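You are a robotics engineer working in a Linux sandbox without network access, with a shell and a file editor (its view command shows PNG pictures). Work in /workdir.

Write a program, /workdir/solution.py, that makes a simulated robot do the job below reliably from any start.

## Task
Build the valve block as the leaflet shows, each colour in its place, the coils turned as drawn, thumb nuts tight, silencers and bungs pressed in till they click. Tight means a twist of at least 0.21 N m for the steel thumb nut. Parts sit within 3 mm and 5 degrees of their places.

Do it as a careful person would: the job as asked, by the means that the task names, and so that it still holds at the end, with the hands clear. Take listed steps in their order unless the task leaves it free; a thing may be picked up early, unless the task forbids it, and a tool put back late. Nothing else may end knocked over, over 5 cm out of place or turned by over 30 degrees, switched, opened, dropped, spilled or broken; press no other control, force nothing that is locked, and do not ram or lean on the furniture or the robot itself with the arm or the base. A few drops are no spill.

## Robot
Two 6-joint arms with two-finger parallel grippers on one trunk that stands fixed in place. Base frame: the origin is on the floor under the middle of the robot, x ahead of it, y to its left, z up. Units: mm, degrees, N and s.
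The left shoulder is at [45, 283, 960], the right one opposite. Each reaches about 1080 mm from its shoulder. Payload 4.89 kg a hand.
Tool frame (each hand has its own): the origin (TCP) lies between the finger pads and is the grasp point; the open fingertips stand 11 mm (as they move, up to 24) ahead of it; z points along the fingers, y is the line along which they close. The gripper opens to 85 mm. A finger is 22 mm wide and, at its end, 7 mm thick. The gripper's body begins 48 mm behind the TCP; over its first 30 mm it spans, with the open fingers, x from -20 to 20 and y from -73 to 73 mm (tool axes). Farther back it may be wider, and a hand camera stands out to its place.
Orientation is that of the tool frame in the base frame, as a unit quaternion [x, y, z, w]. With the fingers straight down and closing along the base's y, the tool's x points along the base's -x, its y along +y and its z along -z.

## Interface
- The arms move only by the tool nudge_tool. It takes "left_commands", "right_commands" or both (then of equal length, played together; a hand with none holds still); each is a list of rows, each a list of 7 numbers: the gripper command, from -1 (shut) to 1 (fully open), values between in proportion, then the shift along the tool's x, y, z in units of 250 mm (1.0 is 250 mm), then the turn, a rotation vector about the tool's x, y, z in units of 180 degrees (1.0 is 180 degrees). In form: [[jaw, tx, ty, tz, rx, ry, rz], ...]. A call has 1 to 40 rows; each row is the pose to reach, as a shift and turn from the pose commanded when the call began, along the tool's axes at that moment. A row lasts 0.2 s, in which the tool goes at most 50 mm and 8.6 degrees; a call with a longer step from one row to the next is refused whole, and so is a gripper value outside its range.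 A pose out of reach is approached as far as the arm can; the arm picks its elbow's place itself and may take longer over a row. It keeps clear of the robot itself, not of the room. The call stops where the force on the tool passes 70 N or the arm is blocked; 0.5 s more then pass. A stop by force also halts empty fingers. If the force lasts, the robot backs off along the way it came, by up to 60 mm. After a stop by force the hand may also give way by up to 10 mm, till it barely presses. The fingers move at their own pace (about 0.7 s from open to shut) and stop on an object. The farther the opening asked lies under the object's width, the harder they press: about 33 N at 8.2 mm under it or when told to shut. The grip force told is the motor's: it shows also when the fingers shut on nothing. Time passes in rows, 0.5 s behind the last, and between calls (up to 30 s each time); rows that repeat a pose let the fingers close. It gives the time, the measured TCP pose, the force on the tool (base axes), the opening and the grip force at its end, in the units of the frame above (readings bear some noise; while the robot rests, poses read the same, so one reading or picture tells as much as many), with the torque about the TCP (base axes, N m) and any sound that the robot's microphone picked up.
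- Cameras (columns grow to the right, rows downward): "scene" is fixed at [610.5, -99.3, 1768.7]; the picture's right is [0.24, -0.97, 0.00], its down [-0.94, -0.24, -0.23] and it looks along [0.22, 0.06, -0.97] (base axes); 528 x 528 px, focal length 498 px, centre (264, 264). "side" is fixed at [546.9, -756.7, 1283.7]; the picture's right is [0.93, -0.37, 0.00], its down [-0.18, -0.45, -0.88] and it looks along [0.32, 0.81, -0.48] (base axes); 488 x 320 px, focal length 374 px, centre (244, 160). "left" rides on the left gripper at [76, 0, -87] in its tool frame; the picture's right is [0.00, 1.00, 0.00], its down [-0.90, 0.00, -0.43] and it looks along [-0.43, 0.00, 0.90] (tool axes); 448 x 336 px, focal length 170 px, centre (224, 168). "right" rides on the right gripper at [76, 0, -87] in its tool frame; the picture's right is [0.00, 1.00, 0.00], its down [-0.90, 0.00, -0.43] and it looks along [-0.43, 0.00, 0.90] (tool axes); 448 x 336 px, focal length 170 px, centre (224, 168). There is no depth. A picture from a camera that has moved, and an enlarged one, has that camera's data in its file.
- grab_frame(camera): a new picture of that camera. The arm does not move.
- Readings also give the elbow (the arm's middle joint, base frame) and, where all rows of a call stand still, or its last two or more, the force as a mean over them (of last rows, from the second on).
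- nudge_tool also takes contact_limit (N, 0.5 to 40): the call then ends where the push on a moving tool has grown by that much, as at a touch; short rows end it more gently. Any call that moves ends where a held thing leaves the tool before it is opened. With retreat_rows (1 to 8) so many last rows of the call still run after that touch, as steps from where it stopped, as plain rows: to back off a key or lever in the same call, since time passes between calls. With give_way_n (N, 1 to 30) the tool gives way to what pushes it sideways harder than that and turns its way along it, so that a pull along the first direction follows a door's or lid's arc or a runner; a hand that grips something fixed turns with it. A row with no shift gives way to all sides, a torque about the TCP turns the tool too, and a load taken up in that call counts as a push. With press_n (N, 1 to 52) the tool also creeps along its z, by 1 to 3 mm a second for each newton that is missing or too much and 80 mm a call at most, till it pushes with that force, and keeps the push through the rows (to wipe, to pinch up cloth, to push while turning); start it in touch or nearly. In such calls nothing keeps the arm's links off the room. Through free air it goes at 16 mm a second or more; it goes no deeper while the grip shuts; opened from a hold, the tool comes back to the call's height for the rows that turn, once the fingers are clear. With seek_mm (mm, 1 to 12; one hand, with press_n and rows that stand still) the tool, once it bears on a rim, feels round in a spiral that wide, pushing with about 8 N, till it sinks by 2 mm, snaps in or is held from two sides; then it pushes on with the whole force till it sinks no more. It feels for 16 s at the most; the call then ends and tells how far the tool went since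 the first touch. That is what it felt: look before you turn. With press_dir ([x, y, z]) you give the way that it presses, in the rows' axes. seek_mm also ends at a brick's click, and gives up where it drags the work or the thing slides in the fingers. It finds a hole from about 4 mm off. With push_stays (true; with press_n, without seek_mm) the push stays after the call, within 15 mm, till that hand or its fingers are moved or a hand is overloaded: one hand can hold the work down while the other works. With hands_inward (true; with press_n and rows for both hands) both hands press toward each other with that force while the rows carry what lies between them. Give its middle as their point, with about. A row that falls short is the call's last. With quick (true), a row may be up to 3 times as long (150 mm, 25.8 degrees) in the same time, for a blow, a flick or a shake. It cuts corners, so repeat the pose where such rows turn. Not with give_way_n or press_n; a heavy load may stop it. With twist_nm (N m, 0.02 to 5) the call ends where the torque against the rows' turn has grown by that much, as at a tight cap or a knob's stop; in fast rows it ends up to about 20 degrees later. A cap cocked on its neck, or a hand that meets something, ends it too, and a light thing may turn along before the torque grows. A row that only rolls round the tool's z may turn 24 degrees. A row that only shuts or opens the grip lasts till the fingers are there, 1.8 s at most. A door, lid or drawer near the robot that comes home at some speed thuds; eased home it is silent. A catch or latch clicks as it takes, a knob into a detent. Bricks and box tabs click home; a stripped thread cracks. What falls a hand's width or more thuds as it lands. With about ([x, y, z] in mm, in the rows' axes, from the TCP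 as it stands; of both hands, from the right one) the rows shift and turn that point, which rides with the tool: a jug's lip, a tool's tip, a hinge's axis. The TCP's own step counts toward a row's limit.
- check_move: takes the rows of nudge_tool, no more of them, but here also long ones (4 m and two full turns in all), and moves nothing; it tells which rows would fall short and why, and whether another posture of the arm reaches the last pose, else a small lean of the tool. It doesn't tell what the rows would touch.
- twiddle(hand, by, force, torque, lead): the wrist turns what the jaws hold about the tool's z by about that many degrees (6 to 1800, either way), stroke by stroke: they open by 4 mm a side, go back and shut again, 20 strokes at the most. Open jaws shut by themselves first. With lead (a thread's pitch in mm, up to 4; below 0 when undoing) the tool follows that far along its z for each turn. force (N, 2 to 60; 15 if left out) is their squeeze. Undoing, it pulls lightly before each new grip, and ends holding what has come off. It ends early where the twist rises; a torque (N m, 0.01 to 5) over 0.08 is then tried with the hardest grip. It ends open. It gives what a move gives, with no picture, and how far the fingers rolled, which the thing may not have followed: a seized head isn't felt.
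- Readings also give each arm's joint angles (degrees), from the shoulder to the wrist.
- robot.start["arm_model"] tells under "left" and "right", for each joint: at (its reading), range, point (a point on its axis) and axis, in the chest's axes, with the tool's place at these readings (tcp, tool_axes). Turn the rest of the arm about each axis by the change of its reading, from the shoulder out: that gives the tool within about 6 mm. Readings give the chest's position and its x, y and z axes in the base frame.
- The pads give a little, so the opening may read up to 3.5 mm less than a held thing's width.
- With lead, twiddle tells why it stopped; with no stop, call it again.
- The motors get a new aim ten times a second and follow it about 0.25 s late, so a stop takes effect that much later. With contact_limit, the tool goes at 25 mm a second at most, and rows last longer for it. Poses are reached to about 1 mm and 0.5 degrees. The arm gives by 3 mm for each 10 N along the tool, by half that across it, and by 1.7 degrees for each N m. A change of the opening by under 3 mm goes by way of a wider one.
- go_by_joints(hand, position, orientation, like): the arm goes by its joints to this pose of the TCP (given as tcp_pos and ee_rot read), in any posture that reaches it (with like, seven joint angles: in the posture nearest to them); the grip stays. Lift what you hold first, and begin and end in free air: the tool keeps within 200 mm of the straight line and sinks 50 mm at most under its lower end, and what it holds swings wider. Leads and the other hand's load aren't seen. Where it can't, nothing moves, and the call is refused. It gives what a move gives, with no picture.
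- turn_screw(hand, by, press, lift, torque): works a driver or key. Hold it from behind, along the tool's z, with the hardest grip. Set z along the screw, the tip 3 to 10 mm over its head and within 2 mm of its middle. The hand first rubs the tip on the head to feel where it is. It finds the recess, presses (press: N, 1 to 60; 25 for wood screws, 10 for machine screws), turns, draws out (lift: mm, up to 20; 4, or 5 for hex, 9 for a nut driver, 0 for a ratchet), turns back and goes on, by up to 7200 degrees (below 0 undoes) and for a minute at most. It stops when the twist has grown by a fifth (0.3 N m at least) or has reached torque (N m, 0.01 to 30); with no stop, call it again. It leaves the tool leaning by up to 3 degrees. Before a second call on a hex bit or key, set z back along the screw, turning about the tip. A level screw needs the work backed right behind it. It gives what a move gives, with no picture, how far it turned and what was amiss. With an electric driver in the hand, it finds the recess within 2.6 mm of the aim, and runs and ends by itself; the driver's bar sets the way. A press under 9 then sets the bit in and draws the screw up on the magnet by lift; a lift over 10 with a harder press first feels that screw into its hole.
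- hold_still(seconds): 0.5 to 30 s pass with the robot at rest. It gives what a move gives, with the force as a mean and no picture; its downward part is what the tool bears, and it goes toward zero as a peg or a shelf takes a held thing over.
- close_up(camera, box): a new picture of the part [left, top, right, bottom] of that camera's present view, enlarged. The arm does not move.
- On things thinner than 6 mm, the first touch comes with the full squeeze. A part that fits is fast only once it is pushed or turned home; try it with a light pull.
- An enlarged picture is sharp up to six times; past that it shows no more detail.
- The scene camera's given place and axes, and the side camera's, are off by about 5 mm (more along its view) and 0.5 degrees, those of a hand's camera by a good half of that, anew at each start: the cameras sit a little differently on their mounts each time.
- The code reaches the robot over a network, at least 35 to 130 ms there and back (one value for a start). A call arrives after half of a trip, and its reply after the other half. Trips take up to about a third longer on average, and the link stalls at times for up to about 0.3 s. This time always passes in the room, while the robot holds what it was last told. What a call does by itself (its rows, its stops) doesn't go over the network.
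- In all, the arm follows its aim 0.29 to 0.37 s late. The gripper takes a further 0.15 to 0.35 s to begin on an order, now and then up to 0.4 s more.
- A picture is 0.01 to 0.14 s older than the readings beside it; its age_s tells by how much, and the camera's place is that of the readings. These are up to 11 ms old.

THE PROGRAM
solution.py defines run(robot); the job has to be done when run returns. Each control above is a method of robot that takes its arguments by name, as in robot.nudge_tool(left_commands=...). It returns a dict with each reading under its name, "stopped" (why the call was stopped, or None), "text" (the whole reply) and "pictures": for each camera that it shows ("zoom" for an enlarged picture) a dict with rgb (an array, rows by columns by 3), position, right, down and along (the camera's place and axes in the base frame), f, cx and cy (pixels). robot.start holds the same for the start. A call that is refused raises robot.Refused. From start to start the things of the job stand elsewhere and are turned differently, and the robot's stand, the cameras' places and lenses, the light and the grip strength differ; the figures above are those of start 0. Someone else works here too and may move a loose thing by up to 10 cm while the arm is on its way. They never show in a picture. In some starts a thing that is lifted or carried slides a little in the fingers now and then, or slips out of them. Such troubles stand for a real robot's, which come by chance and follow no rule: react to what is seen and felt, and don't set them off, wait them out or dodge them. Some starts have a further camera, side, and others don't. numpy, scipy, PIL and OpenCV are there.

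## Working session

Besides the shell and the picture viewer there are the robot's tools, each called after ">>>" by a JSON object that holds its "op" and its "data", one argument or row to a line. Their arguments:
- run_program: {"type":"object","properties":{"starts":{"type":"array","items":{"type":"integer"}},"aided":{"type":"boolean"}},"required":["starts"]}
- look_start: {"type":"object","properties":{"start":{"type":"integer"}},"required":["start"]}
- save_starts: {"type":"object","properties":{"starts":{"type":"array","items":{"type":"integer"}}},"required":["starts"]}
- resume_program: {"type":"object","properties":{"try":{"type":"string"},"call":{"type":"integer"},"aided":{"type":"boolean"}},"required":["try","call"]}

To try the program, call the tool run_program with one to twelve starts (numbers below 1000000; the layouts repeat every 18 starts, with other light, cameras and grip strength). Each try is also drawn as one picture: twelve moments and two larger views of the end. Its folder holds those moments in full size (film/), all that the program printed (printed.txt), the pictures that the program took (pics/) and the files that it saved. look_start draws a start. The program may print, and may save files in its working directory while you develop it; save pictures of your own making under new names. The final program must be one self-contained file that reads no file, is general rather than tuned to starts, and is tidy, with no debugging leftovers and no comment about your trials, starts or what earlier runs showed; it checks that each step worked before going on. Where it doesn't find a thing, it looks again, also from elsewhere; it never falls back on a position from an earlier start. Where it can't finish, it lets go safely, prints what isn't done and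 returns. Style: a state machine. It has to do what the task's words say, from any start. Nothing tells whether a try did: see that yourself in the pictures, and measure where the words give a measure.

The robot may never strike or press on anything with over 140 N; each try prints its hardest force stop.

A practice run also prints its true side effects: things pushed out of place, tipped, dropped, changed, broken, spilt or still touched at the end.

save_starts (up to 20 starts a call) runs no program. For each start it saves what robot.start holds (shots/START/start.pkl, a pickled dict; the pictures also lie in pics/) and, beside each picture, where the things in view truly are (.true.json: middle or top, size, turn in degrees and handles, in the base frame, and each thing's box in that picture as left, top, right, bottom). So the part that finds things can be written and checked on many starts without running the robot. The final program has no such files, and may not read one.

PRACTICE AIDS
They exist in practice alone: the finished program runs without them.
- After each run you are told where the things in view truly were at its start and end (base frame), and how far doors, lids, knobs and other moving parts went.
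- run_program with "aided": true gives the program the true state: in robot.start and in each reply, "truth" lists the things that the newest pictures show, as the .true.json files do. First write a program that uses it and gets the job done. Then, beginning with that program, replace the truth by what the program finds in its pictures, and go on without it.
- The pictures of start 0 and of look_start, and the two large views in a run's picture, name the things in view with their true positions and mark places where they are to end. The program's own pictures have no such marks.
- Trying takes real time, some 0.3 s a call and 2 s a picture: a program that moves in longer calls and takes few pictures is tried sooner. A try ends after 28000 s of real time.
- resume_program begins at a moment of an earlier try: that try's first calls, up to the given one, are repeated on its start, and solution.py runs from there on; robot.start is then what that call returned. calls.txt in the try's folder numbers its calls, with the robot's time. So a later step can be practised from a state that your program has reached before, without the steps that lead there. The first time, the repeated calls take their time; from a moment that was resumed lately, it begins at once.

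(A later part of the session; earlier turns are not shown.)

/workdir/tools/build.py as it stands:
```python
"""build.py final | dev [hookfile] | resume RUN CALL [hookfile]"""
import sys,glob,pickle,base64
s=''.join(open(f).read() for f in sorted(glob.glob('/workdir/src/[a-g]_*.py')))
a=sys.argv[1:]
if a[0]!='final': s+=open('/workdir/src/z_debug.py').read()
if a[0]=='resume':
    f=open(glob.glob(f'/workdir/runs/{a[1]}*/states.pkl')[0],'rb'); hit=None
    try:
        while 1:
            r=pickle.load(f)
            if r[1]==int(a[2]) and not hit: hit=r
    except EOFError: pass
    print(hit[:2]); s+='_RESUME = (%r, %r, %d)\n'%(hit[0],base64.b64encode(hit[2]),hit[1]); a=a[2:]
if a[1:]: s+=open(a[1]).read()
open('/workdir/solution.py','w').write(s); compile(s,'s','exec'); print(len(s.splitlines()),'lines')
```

```bash
cd /workdir; cat src/d_robot.py; grep -n "SILENCER\|BUNG" src/*.py | cut -c1-200
```

```text
# ----------------------------------------------------------------------------
# The robot
# ----------------------------------------------------------------------------


class Camera:
    def __init__(self, robot, name):
        self.robot, self.name = robot, name
        self.frame = robot.grab_frame(camera=name)['pictures'][name]
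        self.tint = colour_cast(np.asarray(self.frame['rgb']))
        self.correction = np.eye(4)

    def stated(self):
        return stated_pose(self.frame)

    def screens(self):
        return []

    def overview(self):
        data = self.robot.grab_frame(camera=self.name)['pictures'][self.name]
        self.tint = colour_cast(np.asarray(data['rgb']))
        return Picture(data, self.correction, self.tint, self.screens())

    def align_to(self, block):
        """Corrects the camera's pose so that it sees the block where it is."""
        picture = self.close_up(apply(block, BLOCK[0].centre), 340)
        guesses = [block @ shift(x, y) for x in (0, -12, 12) for y in (0, -12, 12)]
        seen, share = best_fit(picture, BLOCK, guesses, (10, 10, 10, 0, 0, 1), (10, 7, 4, 2, 1.5))
        if share > 0.5:
            self.correction = inverse(picture.stated) @ block @ inverse(seen) @ picture.pose

    def close_up(self, point, span):
        """A picture that is `span` mm high at this point."""
        size = np.array(np.shape(self.frame['rgb'])[1::-1])
        local = apply(inverse(self.stated() @ self.correction), point)
        scale = self.frame['f'] / max(local[2], 20)
        extent = size * np.clip(span * scale / size[1], 1 / 6, 1)
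        corner = np.clip(local[:2] * scale + (size - extent) / 2, 0, size - extent)
        reply = self.robot.close_up(camera=self.name, box=np.r_[corner, np.minimum(corner + extent, size)].tolist())
        return Picture(reply['pictures']['zoom'], self.correction, self.tint, self.screens())


class HandCamera(Camera):
    MOUNT = shift(76, 0, -87) @ turn(y=-25.5) @ turn(z=90)

    def __init__(self, arm):
        super().__init__(arm.robot, arm.name)
        self.arm = arm

    def stated(self):
        return self.arm.pose @ self.MOUNT

    def screens(self):
        return [(gripper_shape(self.arm.width), self.arm.pose)]


FINGERS_DOWN = turn(y=180)
UPPER_ARM, FOREARM, WRIST_ASIDE, WRIST_AHEAD, HAND_LENGTH = 425.0, 392.0, 134.0, 100.0, 242.0
FULL_STRETCH, LINK_RADIUS = 815.0, 46.0
ROW_MM, ROW_DEGREES = 45.0, 8.0


def steps_between(start, goal, step):
    """Poses on the straight way to the goal, at most `step` mm and one row's turn apart."""
    change = inverse(start) @ goal
    six = np.r_[change[:3, 3], rotation_vector(change)]
    count = int(max(np.linalg.norm(six[:3]) / step, np.linalg.norm(six[3:]) / ROW_DEGREES)) + 1
    return [start @ twist(six * number / count) for number in range(1, count + 1)]


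class Arm:
    """One arm with its gripper and camera. `aim` is the pose that it was last told to take."""

    def __init__(self, robot, name):
        self.robot, self.name = robot, name
        self.side = 1 if name == 'left' else -1
        self.shoulder = np.array([60.0, 420.0 * self.side, 960.0])
        self.home = shift(330, 330 * self.side, 1060) @ FINGERS_DOWN
        self.reading = robot.hold_still(seconds=0.5)
        self.aim = self.pose
        self.opening = min(self.width, FULL_OPENING)
        self.camera = HandCamera(self)
        self.block = None
        self.heard_click = False

    @property
    def pose(self):
        pose = shift(*self.reading[self.name + '_tcp_pos'])
        pose[:3, :3] = Rotation.from_quat(self.reading[self.name + '_ee_rot']).as_matrix()
        return pose

    @property
    def width(self):
        return float(self.reading[self.name + '_grip_width'])

    @property
    def squeeze(self):
        return float(self.reading[self.name + '_gripper_force'])

    @property
    def at_home(self):
        return np.linalg.norm(self.pose[:3, 3] - self.home[:3, 3]) < 10

    def posture(self, pose):
        """Heading, the forearm's end (out and up from the shoulder), and the wrist's pitch, lean and roll."""
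        wrist = apply(pose, (0, 0, -HAND_LENGTH)) - self.shoulder
        out = np.sqrt(max(wrist[0] ** 2 + wrist[1] ** 2 - WRIST_ASIDE ** 2, 1.0))
        heading = np.degrees(np.arctan2(wrist[1], wrist[0]) + self.side * np.arctan2(WRIST_ASIDE, out))
        hand = turn(z=-heading) @ pose @ FINGERS_DOWN
        pitch, lean, roll = Rotation.from_matrix(hand[:3, :3]).as_euler('YXZ', degrees=True)
        end = np.array([out, 0, wrist[2]]) - apply(turn(y=pitch), (WRIST_AHEAD, 0, 0))
        return np.array([heading, end[0], end[2], pitch, lean, roll])

    def pose_at(self, posture):
        heading, out, up, pitch, lean, roll = posture
        return (shift(*self.shoulder) @ turn(z=heading) @ shift(out, -self.side * WRIST_ASIDE, up) @ turn(y=pitch)
                @ shift(x=WRIST_AHEAD) @ turn(x=lean) @ shift(z=-HAND_LENGTH) @ turn(z=roll) @ FINGERS_DOWN)

    def within_reach(self, pose):
        """The pose, drawn in towards the shoulder if it lies beyond the arm's length."""
        posture = self.posture(pose)
        posture[1] = min(posture[1], np.sqrt(FULL_STRETCH ** 2 - posture[2] ** 2) - 0.01)
        return self.pose_at(posture)

    def strain(self, pose):
        """How awkward the pose is for this arm; inf if it is out of reach."""
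        _, out, up, pitch, lean, roll = self.posture(pose)
        stretch = np.hypot(out, up)
        if not (stretch < FULL_STRETCH and out > 120 and -75 < pitch < 40 and abs(lean) < 55 and abs(roll) < 165):
            return np.inf
        return float(np.maximum(0, [(stretch - 785) / 15, (220 - out) / 60, (abs(roll) - 110) / 40, pitch / 40]).sum())

    def links(self, pose):
        """Centres of balls that enclose the wrist and the forearm."""
        heading, out, up = self.posture(pose)[:3]
        stretch = np.hypot(out, up)
        bend = np.arccos(np.clip((stretch ** 2 + UPPER_ARM ** 2 - FOREARM ** 2) / (2 * stretch * UPPER_ARM), -1, 1))
        elbow = apply(turn(y=-np.degrees(np.arctan2(up, out) + bend)), (UPPER_ARM, 0, 0))
        joint = [(out, self.side * aside, up) for aside in (-7, 15, -WRIST_ASIDE - 15)]
        elbow, end, outer, inner = apply(shift(*self.shoulder) @ turn(z=heading), [elbow, *joint])
        flange, wrist = apply(pose, [(0, 0, -175), (0, 0, -HAND_LENGTH)])
        pieces = (elbow, end, 12), (outer, inner, 7), (inner, wrist, 4), (wrist, flange, 4)
        return np.vstack([np.linspace(*piece) for piece in pieces])

    def _rows(self, poses, **options):
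        changes = [inverse(self.aim) @ pose for pose in poses]
        rows = [np.r_[2 * self.opening / FULL_OPENING - 1, change[:3, 3] / 250, rotation_vector(change) / 180].tolist()
                for change in changes]
        self.reading = self.robot.nudge_tool(**{self.name + '_commands': rows}, **options)
        self.aim = self.pose if 'out of reach' in self.reading['text'] else poses[-1]
        sounds = [line for line in self.reading['text'].splitlines() if line.startswith('heard')]
        self.heard_click |= any('snap' in sound or 'click' in sound for sound in sounds)

    def _lose_aim(self, height_only=False):
        self.aim = shift(z=self.pose[2, 3] - self.aim[2, 3]) @ self.aim if height_only else self.pose

    def follow(self, poses):
        """Goes through these poses in free air."""
        for first in range(0, len(poses), 20):
            stage = poses[first:first + 20]
            self._rows(stage)
            if self.reading['stopped'] or np.linalg.norm(self.pose[:3, 3] - stage[-1][:3, 3]) > 25:
                self._lose_aim()
                raise Setback(f"the {self.name} arm stopped short: {self.reading['stopped'] or 'out of reach'}")

    def land(self, goal):
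        """Goes to the goal and ends with short downward rows, which the arm follows most exactly."""
        near, last = shift(z=5) @ goal, [shift(z=2.5) @ goal, goal]
        self.follow(steps_between(self.aim, near, 25) + last)
        if np.linalg.norm(self.pose[:3, 3] - goal[:3, 3]) > 1.6 or angle_between(self.pose, goal) > 0.8:
            self.settle(self.within_reach(near))
            self.follow(last)

    def lift(self, height, gently=15.0):
        """Rises straight up, slowly at first."""
        clear = shift(z=min(height, gently)) @ self.aim
        way = steps_between(self.aim, clear, 5) + steps_between(clear, shift(z=height) @ self.aim, 35)
        self.follow([self.within_reach(pose) for pose in way])

    def feel(self, goal, limit):
        """Sinks towards a goal below till it touches; tells by how much it stayed short."""
        slow = shift(z=min((self.aim[2, 3] - goal[2, 3]) / 2, 30)) @ goal
        self._rows(steps_between(self.aim, slow, 6) + steps_between(slow, goal, 2.6), contact_limit=limit)
        if self.reading['stopped']:
            self._lose_aim(height_only=True)
        return self.pose[2, 3] - goal[2, 3]

    def press(self, force, **options):
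        """Presses straight down, then eases off."""
        down = (-self.aim[2, :3]).tolist()
        self._rows([self.aim] * 6, press_n=force, press_dir=down, **options)
        if force > 4:
            self._rows([self.aim] * 5, press_n=1.5, press_dir=down)
        self._lose_aim(height_only=True)

    def wait(self):
        self.reading = self.robot.hold_still(seconds=1)

    def grip(self, opening):
        self.opening = min(opening, FULL_OPENING)
        self._rows([self.aim])

    def settle(self, goal):
        """A short move in free air that sets the commanded pose outright, as rows only shift it."""
        self.reading = self.robot.go_by_joints(hand=self.name, position=goal[:3, 3].tolist(),
                                               orientation=Rotation.from_matrix(goal[:3, :3]).as_quat().tolist(),
                                               like=self.reading[self.name + '_joint angles'])
        self.aim = goal

    def screw(self, degrees, torque):
        """Runs the held nut down; tells how far it turned and whether the torque was reached."""
        self.reading = self.robot.twiddle(hand=self.name, by=degrees, torque=torque, lead=THREAD_PITCH)
        self.opening = self.width
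        self._lose_aim()
        return self.reading['fingers rolled'], 'rose to the torque' in (self.reading['stopped'] or '')

    def unscrew(self):
        """Takes a nut off again, and keeps hold of it."""
        self.reading = self.robot.twiddle(hand=self.name, by=-1800, force=40, lead=-THREAD_PITCH)
        self.opening = self.width if self.width > 32 else 0
        self._lose_aim()


src/b_models.py:142:SILENCER = pin_kind('silencer', 'bronze', [Grip(16, (0, 0, 18.5)), Grip(14, (0, 0, 27), cost=4)], (turn(x=97),),
src/b_models.py:145:BUNG = pin_kind('bung', 'orange',
src/b_models.py:149:KINDS = (*VALVES.values(), BAR, COIL, NUT, SILENCER, BUNG)
src/b_models.py:157:                  for kind, port in ((SILENCER, 0), (SILENCER, 3), (BUNG, 1), (BUNG, 2))])
src/e_cell.py:153:                self.add(max((identify(picture, kind, [slot], self.things()) for kind in (SILENCER, BUNG)),
```

```bash
cd /workdir; cat src/z_debug.py; cat exp/full.py; echo ----; cat exp/skip.py; echo ----; cat exp/pins.py; echo ----; cat tools/common.py
```

```text
# ======================= development only =======================
import pickle, time, traceback, sys, io, base64, zlib
np.set_printoptions(suppress=True, linewidth=200, precision=1)
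_D = dict(n=0, calls=0, t=0, t0=time.time(), job=None, pics=[], truth=None)
_SHAPES = {'BLOCK': BLOCK, 'RACK': RACK, 'CRADLE': CRADLE, 'LEAFLET': LEAFLET, **{'s' + k.name: k.shape for k in KINDS}, **{'k' + k.name: k for k in KINDS}}


class _P(pickle.Pickler):
    def persistent_id(self, o):
        if isinstance(o, _Spy): return 'robot'
        if isinstance(o, type) and o.__module__ == __name__: return 'c' + o.__name__
        for n, v in _SHAPES.items():
            if o is v: return n


def _plain(o):
    """object graph -> plain data"""
    memo = {}
    def f(o):
        if isinstance(o, _Spy): return ('@robot',)
        for n, v in _SHAPES.items():
            if o is v: return ('@shape', n)
        if isinstance(o, list): return [f(x) for x in o]
        if isinstance(o, tuple): return ('@tuple', [f(x) for x in o])
        if isinstance(o, (Job, Arm, Camera, Cell, Part, Transfer, Grasp, Solid, Hunt)):
            if id(o) in memo: return ('@ref', memo[id(o)])
            memo[id(o)] = n = len(memo)
            d = {k: v for k, v in vars(o).items() if k not in ('skin',)}
            if 'frame' in d and isinstance(d['frame'], dict): d['frame'] = dict(d['frame'], rgb=np.zeros_like(d['frame']['rgb']))
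            if d.get('room') is not None: d['room'] = d['room'].clip(0, 255).astype(np.uint8)
            return ('@obj', n, type(o).__name__, {k: f(v) for k, v in d.items()})
        return o
    return zlib.compress(pickle.dumps(f(o)))


def _restore(blob, robot):
    memo = {}
    def f(o):
        if isinstance(o, list): return [f(x) for x in o]
        if isinstance(o, tuple):
            if o[0] == '@robot': return robot
            if o[0] == '@shape': return _SHAPES[o[1]]
            if o[0] == '@tuple': return tuple(f(x) for x in o[1])
            if o[0] == '@ref': return memo[o[1]]
            c = globals()[o[2]]; x = memo[o[1]] = c.__new__(c)
            x.__dict__.update({k: f(v) for k, v in o[3].items()}); return x
        return o
    return f(pickle.loads(zlib.decompress(blob)))


def _log(*a):
    with open('log.txt', 'a') as f: print(*a, file=f)


def _six(p): return np.r_[p[:3, 3], rotation_vector(p)]


class _Spy:
    def __init__(s, r): s.r = r; s.start = r.start; s.Refused = r.Refused
    def __getattr__(s, name):
        def call(**k):
            try: r = getattr(s.r, name)(**k)
            finally: _D['calls'] += 1
            _D['t'] = r.get('t', _D['t'])
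            if name in ('close_up', 'grab_frame'):
                p = dict(next(iter(r['pictures'].values()))); n = _D['calls']; j = _D['job']
                arm = j and next((a for a in j.arms if a.name == k['camera']), None)
                p.update(cam=k['camera'], truth=r.get('truth'), n=n, state=_D.get('state'), job=_plain(j) if j else None)
                with open('pics.pkl', 'ab') as f: pickle.dump(p, f)
                _log('   #%d pic %s' % (n, k['camera']))
                if r.get('truth') and j and j.transfer.part and arm:
                    nm = j.part.kind.name.split()
                    ts = [t for t in r['truth'] if nm[0] in t['name'] and nm[-1] in t['name']]
                    if ts:
                        t = min(ts, key=lambda t: np.linalg.norm(t['centre'] - arm.pose[:3, 3])); _log('      truth', t['centre'], t['yaw'], t['tilt'], t['foot_top_z'])
            else:
                h = k.get('hand') or ('left' if 'left_commands' in k else 'right')
                extra = [l[:150] for l in r['text'].split('\n') if not l.startswith(('left_', 'right_', 'chest', 't:', 'left joints', 'right joints'))]
                opts = {a: b for a, b in k.items() if a in ('contact_limit', 'press_n', 'seek_mm', 'by', 'torque')}
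                _log('   #%d %s %s %s t%.0f' % (_D['calls'], name[:5], h[0], len(k.get(h + '_commands', '')), r['t']), r[h + '_tcp_pos'], 'F', r[h + '_force'], 'w', r[h + '_grip_width'], opts or '', extra or '')
            return r
        return call


def _wrap(name, show):
    f = globals()[name]
    def g(*a, **k):
        r = f(*a, **k)
        try: show(r, *a, **k)
        except Exception: _log(traceback.format_exc())
        return r
    globals()[name] = g


_wrap('identify_lying', lambda r, *a: r.score > 0.9 and _log('      see', r.kind.name, r.centre, '%.1f tilt %.0f  %.2f %.2f' % (yaw_of(r.pose), tilt_of(r.pose), r.colours, r.edges), r.sure))
_wrap('identify_perched', lambda r, *a: _log('      perched', r.kind.name, r.centre, '%.1f tilt %.0f  %.2f %.2f' % (yaw_of(r.pose), tilt_of(r.pose), r.colours, r.edges), r.sure))
_wrap('fit_hand_camera', lambda r, p, b: _log('      cam', _six(r[0]).round(2).tolist(), 'block', _six(r[1]).round(2).tolist()))
_wrap('locate_in_hand', lambda r, p, k, e, pads: _log('      held NONE') if r is None else _log('      held', _six(inverse(pads) @ r @ inverse(e) @ pads), 'share %.2f' % EdgeMatch(p, k.shape, r, .8).share(r), 'off goal', _six(inverse(_D['job'].goal) @ r)))
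_wrap('locate_gripped', lambda r, p, k, e, o: _log('      gripped NONE') if r is None else _log('      gripped', _six(inverse(e) @ r), 'share %.2f' % EdgeMatch(p, k.shape, r, .9, o).share(r)))
_wrap('label_evidence', lambda r, *a: _log('      label %.2f' % r))
_wrap('refine', lambda r, p, sh, pose, *a, **k: _D.get('state') in ('CHECK_SEAT', 'INSPECT') and _log('      seat' if _D['state'] != 'INSPECT' else '      final', _six(inverse(pose) @ r[0]), '%.2f' % r[1]))
_print = print


def print(*a, **k):
    if 'file' in k: return _print(*a, **k)
    _log('>>>', *a)
    if sys.exc_info()[0] not in (None, Setback): _print(traceback.format_exc()[-300:])
    if not str(a[0]).startswith('Fitted'): _print('[#%d]' % _D['calls'], *(str(x)[:160] for x in a))


def run(robot):
    spy = _Spy(robot)
    try:
        if _RESUME:
            job = _restore(base64.b64decode(_RESUME[1]), spy); state = State[_RESUME[0]]; _D['calls'] = _RESUME[2]
        else:
            job = Job(spy); state = State.FIND_BLOCK
        _D['job'] = job
        while state is not State.DONE:
            t = job.transfer; _D['state'] = state.name
            _log('== %s #%d t%.0f real %.0f' % (state.name, _D['calls'], _D['t'], time.time() - _D['t0']),
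                 *(['%s %s w%d tilt %.0f/%.0f cost %.1f' % (t.part.kind.name, t.arm.name, t.grasp.width, 180 - tilt_of(t.source @ t.tool), 180 - tilt_of(t.goal @ t.tool), t.cost), t.source[:3, 3], t.goal[:3, 3], t.tool[:3, 3]] if t.arm and state.name in ('APPROACH', 'GRASP') else []))
            with open('states.pkl', 'ab') as f: pickle.dump((state.name, _D['calls'], _plain(job)), f)
            state = _hook(job, state) or job.advance(state)
        print('fitted', len(job.cell.fitted), 't', _D['t'], 'real', round(time.time() - _D['t0']))
    except Exception:
        _print(traceback.format_exc())


_RESUME = None
def _hook(job, state): return None
def _hook(job, state):
    if job.setbacks >= 5 or time.time() - _D['t0'] > 3300: return State.DONE
----
def _skip(job):
    kind, seat = job.due
    if kind is BAR or job.held is not None or 'valve' in kind.name: return State.DONE
    print('SKIP', kind.name); job.cell.fitted.append(Part(kind, seat)); job.setbacks = job.approaches = 0
    job.cell.loose = [p for p in job.cell.loose if p.seen]; job.transfer = Transfer()
    return State.CHOOSE
----
BUILD_ORDER[:] = [BUILD_ORDER[i] for i in (0, 1, 11, 13, 12, 14, 8, 9, 10)] + BUILD_ORDER[2:8]
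def _hook(job, state):
    if time.time() - _D['t0'] > 2400 or job.cell and len(job.cell.fitted) >= 9: return State.DONE
    if job.setbacks >= 4: return _skip(job)
    n = job.cell and len(job.cell.fitted)
    if state is State.CLICK_IN and n in (2, 3):
        job.let_go(); return State.PUSH_IN
    if state is State.CARRY and job.transfer.seats:
        c = _drops[n] = _drops.get(n, 0) + 1
        rng = np.random.default_rng(int(_D['t'] * 10))
        if c == 1 and n in (4, 5, 7, 8): return _drop(job, rng, 0, (0, 0.4) if n < 6 else (0.75, 0.95))
----
import pickle,glob,time,sys,json,os
for f in sorted(glob.glob('/workdir/src/[a-g]_*.py')): exec(compile(open(f).read(),f,'exec'))
np.set_printoptions(suppress=True,linewidth=200,precision=2)
NAMES={'red air valve':VALVES['red'],'blue air valve':VALVES['blue'],'green air valve':VALVES['green'],'solenoid coil':COIL,'yellow clamp bar':BAR,'steel thumb nut':NUT,'bronze silencer':SILENCER,'orange port bung':BUNG}
BYNAME={k.name:k for k in KINDS}
def truepose(t):
    k=NAMES[t['name']]; mid=(k.corners.min(0)+k.corners.max(0))/2
    return shift(*t['centre'][:2],t['foot_top_z'][0])@turn(z=t['yaw'])@shift(-mid[0],-mid[1],0)
def trueblock(s):
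    s%=18
    x,y,a=(840,-50,-90) if s in(1,2,3) else (840,-100,-90) if s in(8,15) else (806,-184,-45) if s in(10,12,14) else (735,-254,-45) if s==17 else (750,190,0) if s==7 else (840,0,-90)
    return shift(x,y,740)@turn(z=a)
def draw(im,pic,shape,pose,col=(255,0,255)):
    eye=apply(inverse(pose),pic.eye)
    p=np.concatenate([s.outline(eye,2/pic.scale(pose[:3,3]))[0] for s in shape])
    if len(p):
      for u in pic.project(apply(pose,p[cast(shape,eye,p-eye)[0]>.997])): cv2.circle(im,tuple(np.round(u).clip(-9,9999).astype(int)),0,col,-1)
    return im
def crop(pic,im,P,mm=45,px=110):
    c=pic.project(P); s=pic.scale(P)*mm*2/px
    M=np.array([[s,0,c[0]-s*px/2],[0,s,c[1]-s*px/2]])
    return cv2.warpAffine(im,M,(px,px),flags=cv2.INTER_LINEAR|cv2.WARP_INVERSE_MAP)
def sheet(ims,n,out='/tmp/a.png'):
    ims=list(ims)
    while len(ims)%n: ims.append(ims[0]*0)
    cv2.imwrite(out,np.vstack([np.hstack(ims[i:i+n]) for i in range(0,len(ims),n)])[:,:,::-1])
def label(im,t,y=10):
    cv2.putText(im,t,(1,y),cv2.FONT_HERSHEY_SIMPLEX,.36,(0,0,0),2); cv2.putText(im,t,(1,y),cv2.FONT_HERSHEY_SIMPLEX,.36,(255,255,0),1); return im
class Still:
    def __init__(s,n): s.start=pickle.load(open(f'/workdir/shots/{n}/start.pkl','rb'))
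    def hold_still(s,**k): return s.start
    def grab_frame(s,**k): return s.start
exec(open('/workdir/src/z_debug.py').read().split('def _log')[0].replace("class _P(","class _Spy: pass\nclass _P("))
np.set_printoptions(suppress=True,linewidth=200,precision=2)
def stream(run,name='pics.pkl'):
    f=open(glob.glob(f'/workdir/runs/{run}/{name}')[0],'rb')
    try:
        while 1: yield pickle.load(f)
    except EOFError: pass
def picof(p):
    j=_restore(p['job'],None); cam=[c for c in j.cameras+[a.camera for a in j.arms] if c.name==p['cam']][0]
    return j,Picture(p,cam.correction,cam.tint,cam.screens())
def getpic(run,n):
    for p in stream(run):
        if p['n']==n: return picof(p)
def getjob(run,n,state=None):
    for s,c,b in stream(run,'states.pkl'):
        if c==n and state in(None,s): return _restore(b,None)
def u8(pic,g=1): return (255*(pic.rgb/255)**g).astype(np.uint8).copy()
def showfit(pic,shape,pose,others=(),mm=35,px=300,window=1,g=.7):
    P=apply(pose,shape[0].centre); im=crop(pic,u8(pic,g),P,mm,px); m=EdgeMatch(pic,shape,pose,window,others)
    if m.expected<1: return im
    ok=(np.abs(m.errors(inverse(pic.pose)@pose))<m.tolerance)&(m.found>0); s=pic.scale(P)*mm*2/px
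    for u,o in zip((pic.project(apply(pose,m.points))-pic.project(P))/s+px/2,ok): cv2.circle(im,tuple(np.round(u).astype(int)),1,(0,255,0) if o else (255,0,0),-1)
    return label(im,'%.2f'%m.share(pose),px-4)
_restore0=_restore
def _restore(b,r):
    j=_restore0(b,r)
    if j.cell is not None and getattr(j.cell,'charted',None) is None: j.cell.charted=j.cell.surface
    if j.cell is not None and not hasattr(j.cell,"decoys"): j.cell.decoys=[]
    return j
```

```bash
cd /workdir; sed -n 1,160p src/b_models.py; grep -n "^def \|^class " src/c_vision.py
```

```text
# ----------------------------------------------------------------------------
# The product. Block frame: origin on the bench between the two posts, x from
# the leaflet's left to its right, y from the ports towards the posts, z up.
# ----------------------------------------------------------------------------

BENCH_HEIGHT = 740.0
PLATE_TOP, VALVE_TOP, POST_TOP, BAR_TOP, STUD_TOP = 30.0, 60.0, 86.0, 94.0, 107.0
STATIONS = (-69.0, -23.0, 23.0, 69.0)
POSTS = (-106.0, 106.0)
PORTS, PORT_ROW = (-78.0, -26.0, 26.0, 78.0), -60.0
RACK_SLOTS, RACK_TOP = (-69.0, -23.0, 23.0, 69.0), 16.0
PIN_LENGTH = 12.0
CRADLE_TOP = 14.0
THREAD_PITCH, THREAD_TURNS = 1.25, 6
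TIGHT_NM = 0.21

FOOT = (0.4, 1.0, 1.0)
STANDING = (0.0, 1.0, 1.0)
DOMED = (0.0, 1.0, 0.3)
UNSEEN = (0.0, 0.0, 0.0)

BLOCK = ([box((-124, 124), (-78, 24), (0, PLATE_TOP - 0.3), 'grey', (0.3, 0.3, 1)),
          box((-146, 146), (-23, 2), (0, 6), None, UNSEEN)]
         + [rod(x, y, (PLATE_TOP, 38), radius, 'brass', DOMED)
            for x in STATIONS for y, radius in ((-20, 4.4), (6, 3.4))]
         + [hole(x, PORT_ROW, PLATE_TOP - 0.3, 4.8) for x in PORTS]
         + [rod(x, 0, (PLATE_TOP, POST_TOP), 8.9, None, STANDING) for x in POSTS]
         + [rod(x, 0, (POST_TOP, STUD_TOP), 3.9, None, STANDING) for x in POSTS])
RACK = [box((-85, 85), (-16, 16), (0, RACK_TOP), 'grey', FOOT),
        box((-108, 108), (-12, 12), (0, 4), 'grey', (0, 0, 0.4))]
CRADLE = [box((-58, 58), (-21, 21), (0, 4))] + [box((x - 5, x + 5), (-21, 21), (0, 19)) for x in (-46, 46)]
LEAFLET = [Solid(*([(x, 0, 0), (x, 193, 0), (x, 150, 265)] for x in (-211, 211)), 'grey')]
WALL = [box((-1500, 1500), (0, 300), (-BENCH_HEIGHT, 1200))]

UPRIGHT = np.eye(4)
BOX_ATTITUDES = (UPRIGHT, turn(y=90), turn(y=-90), turn(x=90), turn(x=-90))


@dataclass
class Grip:
    """A way to hold a part. The fingers close along the part's y, turned by `yaw` and `lean`."""
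    width: float
    point: tuple
    yaw: float = 0.0
    lean: float = 0.0
    cost: float = 0.0
    exact: bool = True       # firm and true enough to fit the part, not just to move it


def rough_grips(outline, height, diagonals=()):
    """Grips from all sides on a cross-section with these corners.

    The part squares itself to the pads, but may be squeezed out of a grip that leans or spans a diagonal.
    """
    rim = np.linspace(outline, np.roll(outline, 1, axis=0), 20).reshape(-1, 2)
    grips = []
    for yaw, lean in itertools.product(range(0, 360, 15), (0, -15, 15)):
        across = rim @ turn(z=yaw)[:2, :2]
        reach = across[np.abs(across[:, 0]) < 13, 1]
        point = apply(turn(z=yaw), (0, (reach.min() + reach.max()) / 2, height))
        cost = 3 + 6 * bool(lean) + 8 * (abs(wrap(yaw, 180)) in diagonals)
        grips.append(Grip(round(np.ptp(reach)), point, yaw, lean, cost, False))
    return grips


def askew_grips(shape, height, cost):
    """Grips on a part that lies on its side, askew or lengthwise between the pads."""
    grips = []
    for lean in (-45, -30, -15, 15, 30, 45, 75, 90, 105):
        across = turn(x=lean)[:3, 1]
        reach = (corners_of(shape) - (0, 0, height)) @ across
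        point = across * (reach.min() + reach.max()) / 2 + (0, 0, height)
        grips.append(Grip(round(np.ptp(reach)), point, 0, lean, cost + abs(wrap(lean, 90)) / 5, False))
    return [grip for grip in grips if grip.width < 75]


@dataclass(eq=False)
class Kind:
    """A sort of part, in a frame at the foot of its axis, turned as it sits on the block."""
    name: str
    shape: list
    colour: str
    grips: list
    attitudes: tuple         # how it can lie on the bench
    entry: float             # height over its seat at which it first meets its mate
    push: float              # force that seats it
    symmetry: float = 360.0  # the turn about z that leaves it alike; 0 for a round part
    easy_tilt: float = 18.0  # the hand's tilt up to which it is easy to fit
    clicks: bool = False

    def __post_init__(self):
        self.corners = corners_of(self.shape)
        self.centre = self.shape[0].centre
        self.radius = np.linalg.norm(self.corners - self.centre, axis=1).max()
        self.key = 'dark' if self.shape[0].colour == 'dark' else self.colour
        self.least_width = min(grip.width for grip in self.grips) / 2


def valve_kind(colour):
    shape = [box((-14, 14), (-32, 18), (0, 30), colour, FOOT), rod(0, 0, (30, 67), 5, None, DOMED),
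             rod(0, -24, (30, 32.5), 3.3, 'brass'), box((-10, 10), (-32.05, -32), (9, 22), None, UNSEEN)]
    grips = ([Grip(50, (0, -7, 19), yaw) for yaw in (0, 180)]
             + [Grip(28, (0, -7, 19), yaw, exact=False) for yaw in (90, 270)]
             + rough_grips(shape[1].corners[:, :2], 54) + askew_grips(shape, 20, 9))
    return Kind(colour + ' valve', shape, colour, grips, BOX_ATTITUDES, entry=8, push=16)


def pin_kind(name, colour, grips, attitudes, shape):
    grips = grips + askew_grips(shape, 17, 3)
    return Kind(name, shape, colour, grips, attitudes, entry=PIN_LENGTH, push=20, symmetry=0, clicks=True)


VALVES = {colour: valve_kind(colour) for colour in ('red', 'blue', 'green')}
COIL_BORE = [hole(0, 0, 25.9, 6.1, 'dark'), hole(0, 0, 0.1, 6.1, 'dark', -1)]
COIL_ROLLED, COIL_TURNED_OVER = (shift(z=13) @ turn(y=angle) @ shift(z=-13) for angle in (90, 180))
COIL_SHAPE = [box((-12.8, 12.8), (-14.8, 14.8), (0.1, 25.9), 'dark', FOOT),
              box((-8.5, 8.5), (14.8, 26.5), (4.5, 21.5), 'pale'),
              *COIL_BORE, box((-10, 10), (-14.85, -14.8), (7, 19), None, UNSEEN)]
COIL_OUTLINE = [(-13, -15), (13, -15), (13, 15), (9, 15), (9, 27), (-9, 27), (-9, 15), (-13, 15)]
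COIL = Kind('coil', COIL_SHAPE, 'grey',
            [Grip(42, (0, 6, 13), yaw) for yaw in (0, 180)]
            + [Grip(26, (0, 0, 17), yaw, exact=False) for yaw in (90, 270)]
            + rough_grips(COIL_OUTLINE, 15, (30, 45))
            + askew_grips(COIL_SHAPE, 13, 7),
            (*BOX_ATTITUDES, turn(y=180)), entry=38, push=5)
BAR_SHAPE = ([box((-121, 121), (-12, 12), (0, 8), 'yellow', FOOT)]
             + [hole(x, 0, 8, 5.9) for x in STATIONS] + [hole(x, 0, 8, 4.8) for x in POSTS])
BAR = Kind('clamp bar', BAR_SHAPE, 'yellow',
           [Grip(24, (x, 0, 3.2), cost=abs(x) / 12) for x in range(-88, 89, 8)]
           + [Grip(round(np.ptp(BAR_SHAPE[0].corners @ turn(x=lean)[:3, 1])), (x, 0, 4),
                   lean=lean, cost=4 + abs(x) / 12, exact=False)
              for x in range(-72, 73, 24) for lean in range(15, 180, 15)],
           (UPRIGHT, turn(x=90), turn(x=-90)), entry=21, push=8, symmetry=180, easy_tilt=25)
BAR_FALLS_FLAT = tuple(turn(x=roll) for roll in (0, 30, -30, 60, -60))
NUT = Kind('thumb nut',
           [rod(0, 0, (4.6, 14.2), 13.8, 'steel', (0.3, 0.6, 0.1)), rod(0, 0, (0.2, 4), 8.8, 'steel', (0.6, 0.3, 0)),
            hole(0, 0, 14.9, 13.3, 'steel'), hole(0, 0, 14.95, 5.1),
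            hole(0, 0, 4, 13.3, 'steel', -1), hole(0, 0, 0.1, 5.1, None, -1)],
           'grey', [Grip(28, (0, 0, 9.5), lean=lean, cost=abs(lean) / 4, exact=not lean) for lean in (0, -10, 10)],
           (UPRIGHT, turn(x=90), turn(x=180)), entry=13, push=4, symmetry=0, easy_tilt=1)
NUT_TURNED_OVER = shift(z=15) @ turn(x=180)
SILENCER = pin_kind('silencer', 'bronze', [Grip(16, (0, 0, 18.5)), Grip(14, (0, 0, 27), cost=4)], (turn(x=97),),
                    [rod(0, 0, (20.7, 40.2), 6.8, 'bronze', STANDING, 5.3), rod(0, 0, (12.3, 20.6), 7.8, 'brass', FOOT),
                     rod(0, 0, (0.8, 12.3), 3.7, 'brass', (0.3, 1, 0))])
BUNG = pin_kind('bung', 'orange',
                [Grip(14, (0, 0, 21)), Grip(14, (0, 0, 27), cost=4), Grip(14, (0, 0, 14), cost=4, exact=False)],
                (turn(x=90), turn(x=180)),
                [rod(0, 0, (12.4, 27.3), 6.8, 'orange', FOOT), rod(0, 0, (0.7, 12.4), 3.8, 'orange', (0.3, 1, 0))])
KINDS = (*VALVES.values(), BAR, COIL, NUT, SILENCER, BUNG)

VALVE_COLOURS = ('red', 'blue', 'blue', 'green')
BUILD_ORDER = ([(VALVES[colour], shift(x, 0, PLATE_TOP)) for colour, x in zip(VALVE_COLOURS, STATIONS)]
               + [(COIL, shift(x, 0, VALVE_TOP)) for x in STATIONS]
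               + [(BAR, shift(0, 0, POST_TOP))]
               + [(NUT, shift(x, 0, BAR_TOP)) for x in POSTS]
               + [(kind, shift(PORTS[port], PORT_ROW, PLATE_TOP - PIN_LENGTH))
                  for kind, port in ((SILENCER, 0), (SILENCER, 3), (BUNG, 1), (BUNG, 2))])

# ----------------------------------------------------------------------------
# The gripper, in its tool frame
13:def ramp(values, low, high):
17:def chroma_of(rgb):
22:def colour_cast(rgb):
35:def stated_pose(data):
42:class Picture:
130:def level_grid(centre, reach, step):
142:class EdgeMatch:
191:def solve(matches, in_camera, values, spread, rounds=3):
210:def refine(picture, shape, pose, spread, windows, others=(), pivot=None):
231:def level_spread(kind, pose):
240:def find_slabs(picture, colour, size, centre, reach, yaws=range(0, 180, 3), others=(), count=1):
264:def best_fit(picture, shape, guesses, spread, windows, others=()):
269:def block_guesses(picture, centre, reach, yaws=range(0, 180, 3), count=1):
276:def find_leaflet(picture, block):
295:def look_alikes(things, colour):
302:class Patch:
370:class Sighting:
389:def lying(kind, attitude, yaw, point, level):
396:def identify(picture, kind, guesses, others, possible=lambda pose: True):
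415:def bore_evidence(picture, pose, others):
422:def identify_lying(picture, kinds, point, level, others, known=None):
447:def identify_fallen_bar(picture, point, yaw, level, others):
462:def identify_perched(pictures, kind, guesses, level, others):
505:def label_evidence(picture, pose):
521:def seeds(picture, colour, grid, allowed, others, size):
532:def rings(picture, grid, allowed, radius, count=12):
546:def turned_copies(kind, pose):
554:def turned_apart(kind, a, b):
559:def misfit(kind, pose, wanted):
564:def locate_gripped(picture, kind, expected, others):
583:def locate_in_hand(picture, kind, expected, pads):
604:def locate_block(camera, centre, reach):
614:def locate_rack(camera, overview, block, others):
624:def fit_hand_camera(pictures, block):
```

```bash
cd /workdir; sed -n 138,230p src/c_vision.py; sed -n 544,660p src/c_vision.py; ls runs/026_start18015/pics | sed -n '1,5p'; ls runs/026_start18015/pics | awk -F_ '$1>=500 && $1<=560' | tr '\n' ' '
```

```text
# Fitting a shape's edges to a picture
# ----------------------------------------------------------------------------


class EdgeMatch:
    """Pairs points on a shape's visible edges with the picture's edges within `window` mm."""

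    def __init__(self, picture, shape, pose, window, others=()):
        self.picture = picture
        eye = apply(inverse(pose), picture.eye)
        scale = picture.scale(apply(pose, shape[0].centre))
        outlines = [solid.outline(eye, max(1.5, 4 / scale)) for solid in shape]
        points, tangents, weights = (np.concatenate(column) for column in zip(*outlines))
        world = apply(pose, points)
        pixels = picture.project(world)
        shown = (picture.holds(pixels, 3) & (cast(shape, eye, points - eye)[0] > 0.997)
                 & (picture.cover(others, world - picture.eye) > 0.995))
        points, tangents, weights, pixels = points[shown], tangents[shown], weights[shown], pixels[shown]
        self.expected = float(weights.sum())
        self.reach = int(max(2, round(window * scale)))
        self.tolerance = max(1.0, 0.5 * min(window, 1.2) * scale)
        self.points, self.weights, self.found, self.targets = points, weights, 0 * weights, pixels
        self.normals = unit(picture.project(apply(pose, points + 0.1 * tangents)) - pixels)[:, ::-1] * (-1, 1)
        if len(points):
            self._search()

    def _search(self):
        steps = np.arange(-self.reach - 2, self.reach + 3)
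        lines = (self.targets[:, None] + self.normals[:, None] * steps[:, None]).astype(np.float32)
        profile = cv2.remap(self.picture.tones, lines[..., 0], lines[..., 1], cv2.INTER_LINEAR,
                            borderMode=cv2.BORDER_REPLICATE)
        contrast = np.linalg.norm(profile[:, 2:] - profile[:, :-2], axis=2)
        before, here, after = contrast[:, :-2], contrast[:, 1:-1], contrast[:, 2:]
        peaks = (here > before) & (here >= after) & (here > 2.8 * self.picture.grain)
        merit = np.where(peaks, np.sqrt(here) * np.exp(-(steps[2:-2] / self.reach) ** 2), 0)
        best = np.arange(len(merit)), merit.argmax(axis=1)
        bend = np.minimum(before[best] - 2 * here[best] + after[best], -1e-6)
        offset = steps[2:-2][best[1]] + np.clip(0.5 * (before[best] - after[best]) / bend, -1, 1)
        self.targets = self.targets + self.normals * offset[:, None]
        self.found = self.weights * peaks[best]
        self.weights = self.found * np.minimum(1, here[best] / 25)

    def errors(self, in_camera):
        return np.sum((self.picture.pixels(apply(in_camera, self.points)) - self.targets) * self.normals, axis=1)

    def share(self, pose):
        """The part of the shape's visible edges that the picture confirms."""
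        if self.expected < 8:
            return 0.0
        close = np.abs(self.errors(inverse(self.picture.pose) @ pose)) < self.tolerance
        return float(self.found[close].sum() / self.expected)


def solve(matches, in_camera, values, spread, rounds=3):
    """Robust least squares on edge matches; `in_camera(match, values)` is the shape's pose in that camera."""
    def errors(trial):
        return np.concatenate([match.errors(in_camera(match, trial)) for match in matches])

    weights = np.concatenate([match.weights for match in matches])
    slack = np.concatenate([np.full(len(match.weights), max(0.7, match.reach / 4)) for match in matches])
    spread = np.asarray(spread, float)
    free = np.flatnonzero(spread)
    values = np.array(values, float)
    for _ in range(rounds):
        error = errors(values)
        slopes = np.array([(errors(values + 0.01 * np.eye(len(values))[i]) - error) / 0.01 for i in free])
        weighted = slopes * weights / (slack ** 2 + error ** 2) / 4
        prior = spread[free] ** -2
        values[free] -= np.linalg.solve(weighted @ slopes.T + np.diag(prior), weighted @ error + prior * values[free])
    return values


def refine(picture, shape, pose, spread, windows, others=(), pivot=None):
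    """Fits the pose; `spread` is the doubt in shift and turn of the `pivot` (if None, the base's axes at its centre).

    Gives the pose and the share of the edges that match.
    """
    if pivot is None:
        pivot = shift(*apply(pose, shape[0].centre))
    ahead, behind = inverse(picture.pose) @ pivot, inverse(pivot) @ pose
    values = np.zeros(6)
    for window in windows:
        match = EdgeMatch(picture, shape, pose, window, others)
        if match.expected < 8:
            return pose, 0.0
        values = solve([match], lambda _, trial: ahead @ twist(trial) @ behind, values, spread)
        pose = pivot @ twist(values) @ behind
    return pose, match.share(pose)


ON_LEVEL = (5, 5, 0, 0, 0, 10)




def turned_copies(kind, pose):
    """The pose, and the part turned on the spot to all the headings in which it looks different."""
    if kind is BAR or not kind.symmetry and abs(pose[2, 2]) > 0.9:
        return [pose]
    centre = apply(pose, kind.centre)
    return [shift(*centre) @ turn(z=yaw) @ shift(*-centre) @ pose for yaw in range(0, 360, 15)]


def turned_apart(kind, a, b):
    """The angle between two poses of a part; for a round part, between its axes."""
    return angle_between(a, b) if kind.symmetry else tilt_of(inverse(a) @ b)


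def misfit(kind, pose, wanted):
    """How far the part is off sideways, at its worst corner."""
    return float(np.linalg.norm((apply(pose, kind.corners) - apply(wanted, kind.corners))[:, :2], axis=1).max())


def locate_gripped(picture, kind, expected, others):
    """The pose of a part that the fingers have just closed on; None if its place is in view and it is not there."""
    if EdgeMatch(picture, kind.shape, expected, 1, others).expected < 15:
        return expected
    centre = apply(expected, kind.centre)
    guesses = [shift(*centre) @ turn(z=yaw) @ shift(*-centre) @ expected for yaw in (0, -15, 15, -30, 30)]
    first = [expected, expected @ NUT_TURNED_OVER] if kind is NUT else [expected]
    for tried, needed in ((first, 0.6), (guesses[:len(turned_copies(kind, expected))], 0.45)):
        pose, share = best_fit(picture, kind.shape, tried, level_spread(kind, expected), (3, 2, 1.2, 0.9), others)
        if share > needed:
            return pose
    return None


# Ways in which a part may have moved between the pads: not at all, sunk, also swung, also crept sideways.
# For each, the doubt along and about the pads' x (level), y (closing) and z (up), and how unlikely it is.
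SLIDES = (((1, 1, 0, 0, 0, 1), 0.0), ((0, 1, 5, 0, 0, 1), 0.06), ((0, 1, 5, 0, 8, 1), 0.15), ((3, 1, 5, 0, 8, 1), 0.28))


def locate_in_hand(picture, kind, expected, pads):
    """The pose of a held part, which may have slid and turned between the pads; None if it is not seen."""
    swing = min(10.0, 300 / kind.radius)
    best_merit, best_pose = 0.4, None
    for spread, handicap in SLIDES:
        if best_merit > 0.9 - handicap:
            break
        xs = (0, -5, 5) if spread[0] > 1 else (0,)
        zs = (0, -4, -8, -13, 5) if spread[2] else (0,)
        angles = swing * np.arange(-4, 5) if spread[4] else (0,)
        for x, z, angle in itertools.product(xs, zs, angles):
            guess = pads @ twist((x, 0, z, 0, angle, 0)) @ inverse(pads) @ expected
            pose, share = refine(picture, kind.shape, guess, spread[:5] + (bool(kind.symmetry),),
                                 (3, 2, 1.2, 0.8)[not handicap:], pivot=pads)
            sideways, _, risen = (inverse(pads) @ pose @ inverse(expected) @ pads)[:3, 3]
            merit = share - (handicap or 0.2 * (max(abs(sideways), 0.3) - 0.9)) - 0.08 * (risen > 0.7)
            if merit > best_merit:
                best_merit, best_pose = merit, pose
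    return best_pose


def locate_block(camera, centre, reach):
    for guesses in block_guesses(camera.overview(), centre, reach, count=3):
        picture = camera.close_up(apply(guesses[0], BLOCK[0].centre), 340)
        pose, share = best_fit(picture, BLOCK, guesses, (8, 8, 0, 0, 0, 3), (8, 6, 4, 3))
        pose, share = refine(picture, BLOCK, pose, (8, 8, 8, 0, 0, 3), (4, 3, 2, 1.5))
        if share > 0.55:
            return shift(*picture.on_level(picture.project(pose[:3, 3]), centre[2])) @ turn(z=yaw_of(pose))
    return None


def locate_rack(camera, overview, block, others):
    size = np.ptp(corners_of(RACK), axis=0)[:2] * 0.95
    for slab in find_slabs(overview, 'grey', size, block[:3, 3] + (0, 0, RACK_TOP), 600, others=others, count=3):
        guesses = [slab @ shift(x, 0, -RACK_TOP) for x in (0, -8, 8)]
        pose, share = best_fit(camera.close_up(slab[:3, 3], 300), RACK, guesses, ON_LEVEL, (6, 4, 3, 2), others)
        if share > 0.5:
            return pose
    return None


def fit_hand_camera(pictures, block):
    """From views of the block: the correction to the camera's stated pose, and the block's pose."""
    def in_camera(match, trial):
        return inverse(match.picture.stated @ twist(trial[:6])) @ block @ twist(trial[6:])

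    matches = []
    for picture in pictures:
        guesses = [block @ shift(x, y) for x in (0, -12, 12) for y in (0, -12, 12)]
        pose, share = best_fit(picture, BLOCK, guesses, (10, 10, 4, 0.4, 0.4, 2), (10, 7, 4, 2, 1.5))
        if share > 0.45:
            matches.append(EdgeMatch(picture, BLOCK, pose, 1.5))
    if len(matches) < 3:
        raise Setback('the hand camera does not make out the block')
    values, spread = np.zeros(12), (4, 4, 4, 0.4, 0.4, 0.4, 30, 30, 0.5, 0, 0, 3)
    for window in (2, 1.5, 1.2):
        values = solve(matches, in_camera, values, spread, rounds=8)
        poses = [match.picture.pose @ in_camera(match, values) for match in matches]
        matches = [EdgeMatch(match.picture, BLOCK, pose, window) for match, pose in zip(matches, poses)]
    if np.median([match.share(pose) for match, pose in zip(matches, poses)]) < 0.45:
        raise Setback('the views of the block disagree')
    return twist(values[:6]), block @ twist(values[6:])


000_left.json
000_left.png
000_right.json
000_right.png
000_scene.json
502_zoom.json 502_zoom.png 504_zoom.json 504_zoom.png 511_zoom.json 511_zoom.png 516_zoom.json 516_zoom.png 520_zoom.json 520_zoom.png 525_zoom.json 525_zoom.png 527_zoom.json 527_zoom.png 531_zoom.json 531_zoom.png 535_zoom.json 535_zoom.png 537_zoom.json 537_zoom.png 539_zoom.json 539_zoom.png 560_zoom.json 560_zoom.png 
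```

```bash
cd /workdir; python tools/build.py dev exp/full.py; ls -la solution.py
```

```text
2570 lines
-rw-r--r-- 1 agent agent 126521 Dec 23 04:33 solution.py
```

```bash
cd /workdir; for r in runs/02[0-5]_*; do [ -f $r/log.txt ] && awk -v r=$r '/^== GRASP/{k=$7" "$8} /^== BACK_OFF/{print r, k, $3}' $r/log.txt; done | awk '{print $1,$2,$3}' | sort | uniq -c; for r in runs/026_* runs/024_*; do echo $r $(wc -l < $r/calls.txt) $(awk 'NR>1 && $4=="nudge_tool" && $2-p>14{printf "%s ", $1} {p=$2}' $r/calls.txt); done
```

```text
      1 runs/021_start115 blue valve
      1 runs/021_start115 bung left
      1 runs/021_start118 blue valve
      2 runs/021_start118 thumb nut
      1 runs/022_start114 thumb nut
      1 runs/022_start124 blue valve
      1 runs/023_start145 green valve
      1 runs/023_start146 blue valve
      1 runs/023_start151 blue valve
      1 runs/023_start155 red valve
      1 runs/023_start158 blue valve
      1 runs/023_start161 blue valve
      1 runs/025_start169 red valve
      1 runs/025_start174 red valve
runs/026_start13016 532
runs/026_start14025 457
runs/026_start15017 519
runs/026_start16031 516
runs/026_start17022 452
runs/026_start18015 562 489 561
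runs/026_start19033 511
runs/026_start20012 441
runs/026_start21016 584
runs/026_start22013 523
runs/026_start23004 592 314
runs/026_start24021 541
runs/024_start1008 616
runs/024_start10087 573
runs/024_start11089 532
runs/024_start12104 464
runs/024_start2020 504
runs/024_start3030 462
runs/024_start4041 563
runs/024_start5053 476
runs/024_start6064 508
runs/024_start7066 441
runs/024_start8078 498
runs/024_start9089 436
```

>>> {"op": "run_program", "data": {
  "starts": [18015],
  "aided": true
}}

```text
start 18015: the program ran to its end; ended at 1581 s after 698 calls; force stops 0; side effects: vb nut on the floor; picture: runs/027_start18015/film.png
truly, at the start (base frame, mm): red air valve middle [812.0, 317.0, 774.0], turned -41.0 degrees; solenoid coil middle [833.0, -531.0, 753.0], turned 101.0 degrees; blue air valve middle [726.0, -171.0, 774.0], turned 131.0 degrees; solenoid coil middle [768.0, -381.0, 753.0], turned 100.0 degrees; blue air valve middle [939.0, -146.0, 774.0], turned 65.0 degrees; solenoid coil middle [731.0, -262.0, 753.0], turned 99.0 degrees; green air valve middle [772.0, 87.0, 774.0], turned -86.0 degrees; solenoid coil middle [837.0, -478.0, 753.0], turned 0.0 degrees; yellow clamp bar middle [943.0, -340.0, 758.0], turned -90.0 degrees; steel thumb nut middle [870.0, -317.0, 747.0], turned 109.0 degrees; steel thumb nut middle [766.0, -446.0, 747.0], turned 93.0 degrees; bronze silencer middle [953.0, 219.0, 764.0], turned -90.0 degrees; bronze silencer middle [953.0, 173.0, 764.0], turned -90.0 degrees; orange port bung middle [953.0, 127.0, 758.0], turned -90.0 degrees; orange port bung middle [953.0, 81.0, 758.0], turned -90.0 degrees
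truly, at the end (base frame, mm): red air valve middle [833.0, -31.0, 804.0], turned -90.0 degrees; solenoid coil middle [846.0, -32.0, 813.0], turned -90.0 degrees; blue air valve middle [833.0, -123.0, 804.0], turned -90.0 degrees; solenoid coil middle [845.0, -169.0, 813.0], turned -90.0 degrees; blue air valve middle [833.0, -77.0, 804.0], turned -90.0 degrees; solenoid coil middle [845.0, -123.0, 813.0], turned -89.0 degrees; green air valve middle [833.0, -169.0, 804.0], turned -89.0 degrees; solenoid coil middle [846.0, -76.0, 813.0], turned -90.0 degrees; yellow clamp bar middle [840.0, -100.0, 830.0], turned -90.0 degrees; steel thumb nut middle [-1518.0, -437.0, 14.0], turned 178.0 degrees; steel thumb nut middle [840.0, 6.0, 842.0], turned -26.0 degrees; bronze silencer middle [953.0, 219.0, 764.0], turned -90.0 degrees; bronze silencer middle [953.0, 173.0, 764.0], turned -90.0 degrees; orange port bung middle [953.0, 127.0, 758.0], turned -90.0 degrees; orange port bung middle [953.0, 81.0, 758.0], turned -90.0 degrees
[#305] GRASP: the thumb nut is not in the fingers
[#320] CARRY: the right arm stopped short: stopped in row 10 (right hand): the held thing left the tool; the commanded pose is now the measured one
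[#363] CARRY: the right arm stopped short: stopped in row 1 (right hand): the held thing left the tool; the commanded pose is now the measured one
[#405] CARRY: the right arm stopped short: stopped in row 3 (right hand): the held thing left the tool; the commanded pose is now the measured one
name)(**k)
             ~~~~~~~~~~~~~~~~~~^^^^^
           ~~~~~~~~~~~~^^
Refused: row 1 steps farther than a row can; nothing moved

[#493] TIGHTEN: row 1 steps farther than a row can; nothing moved
[#695] CHOOSE: no hand can get at the thumb nut
[#698] CHOOSE: no hand can get at the thumb nut
[#698] fitted 10 t 1581.2 real 2095
```

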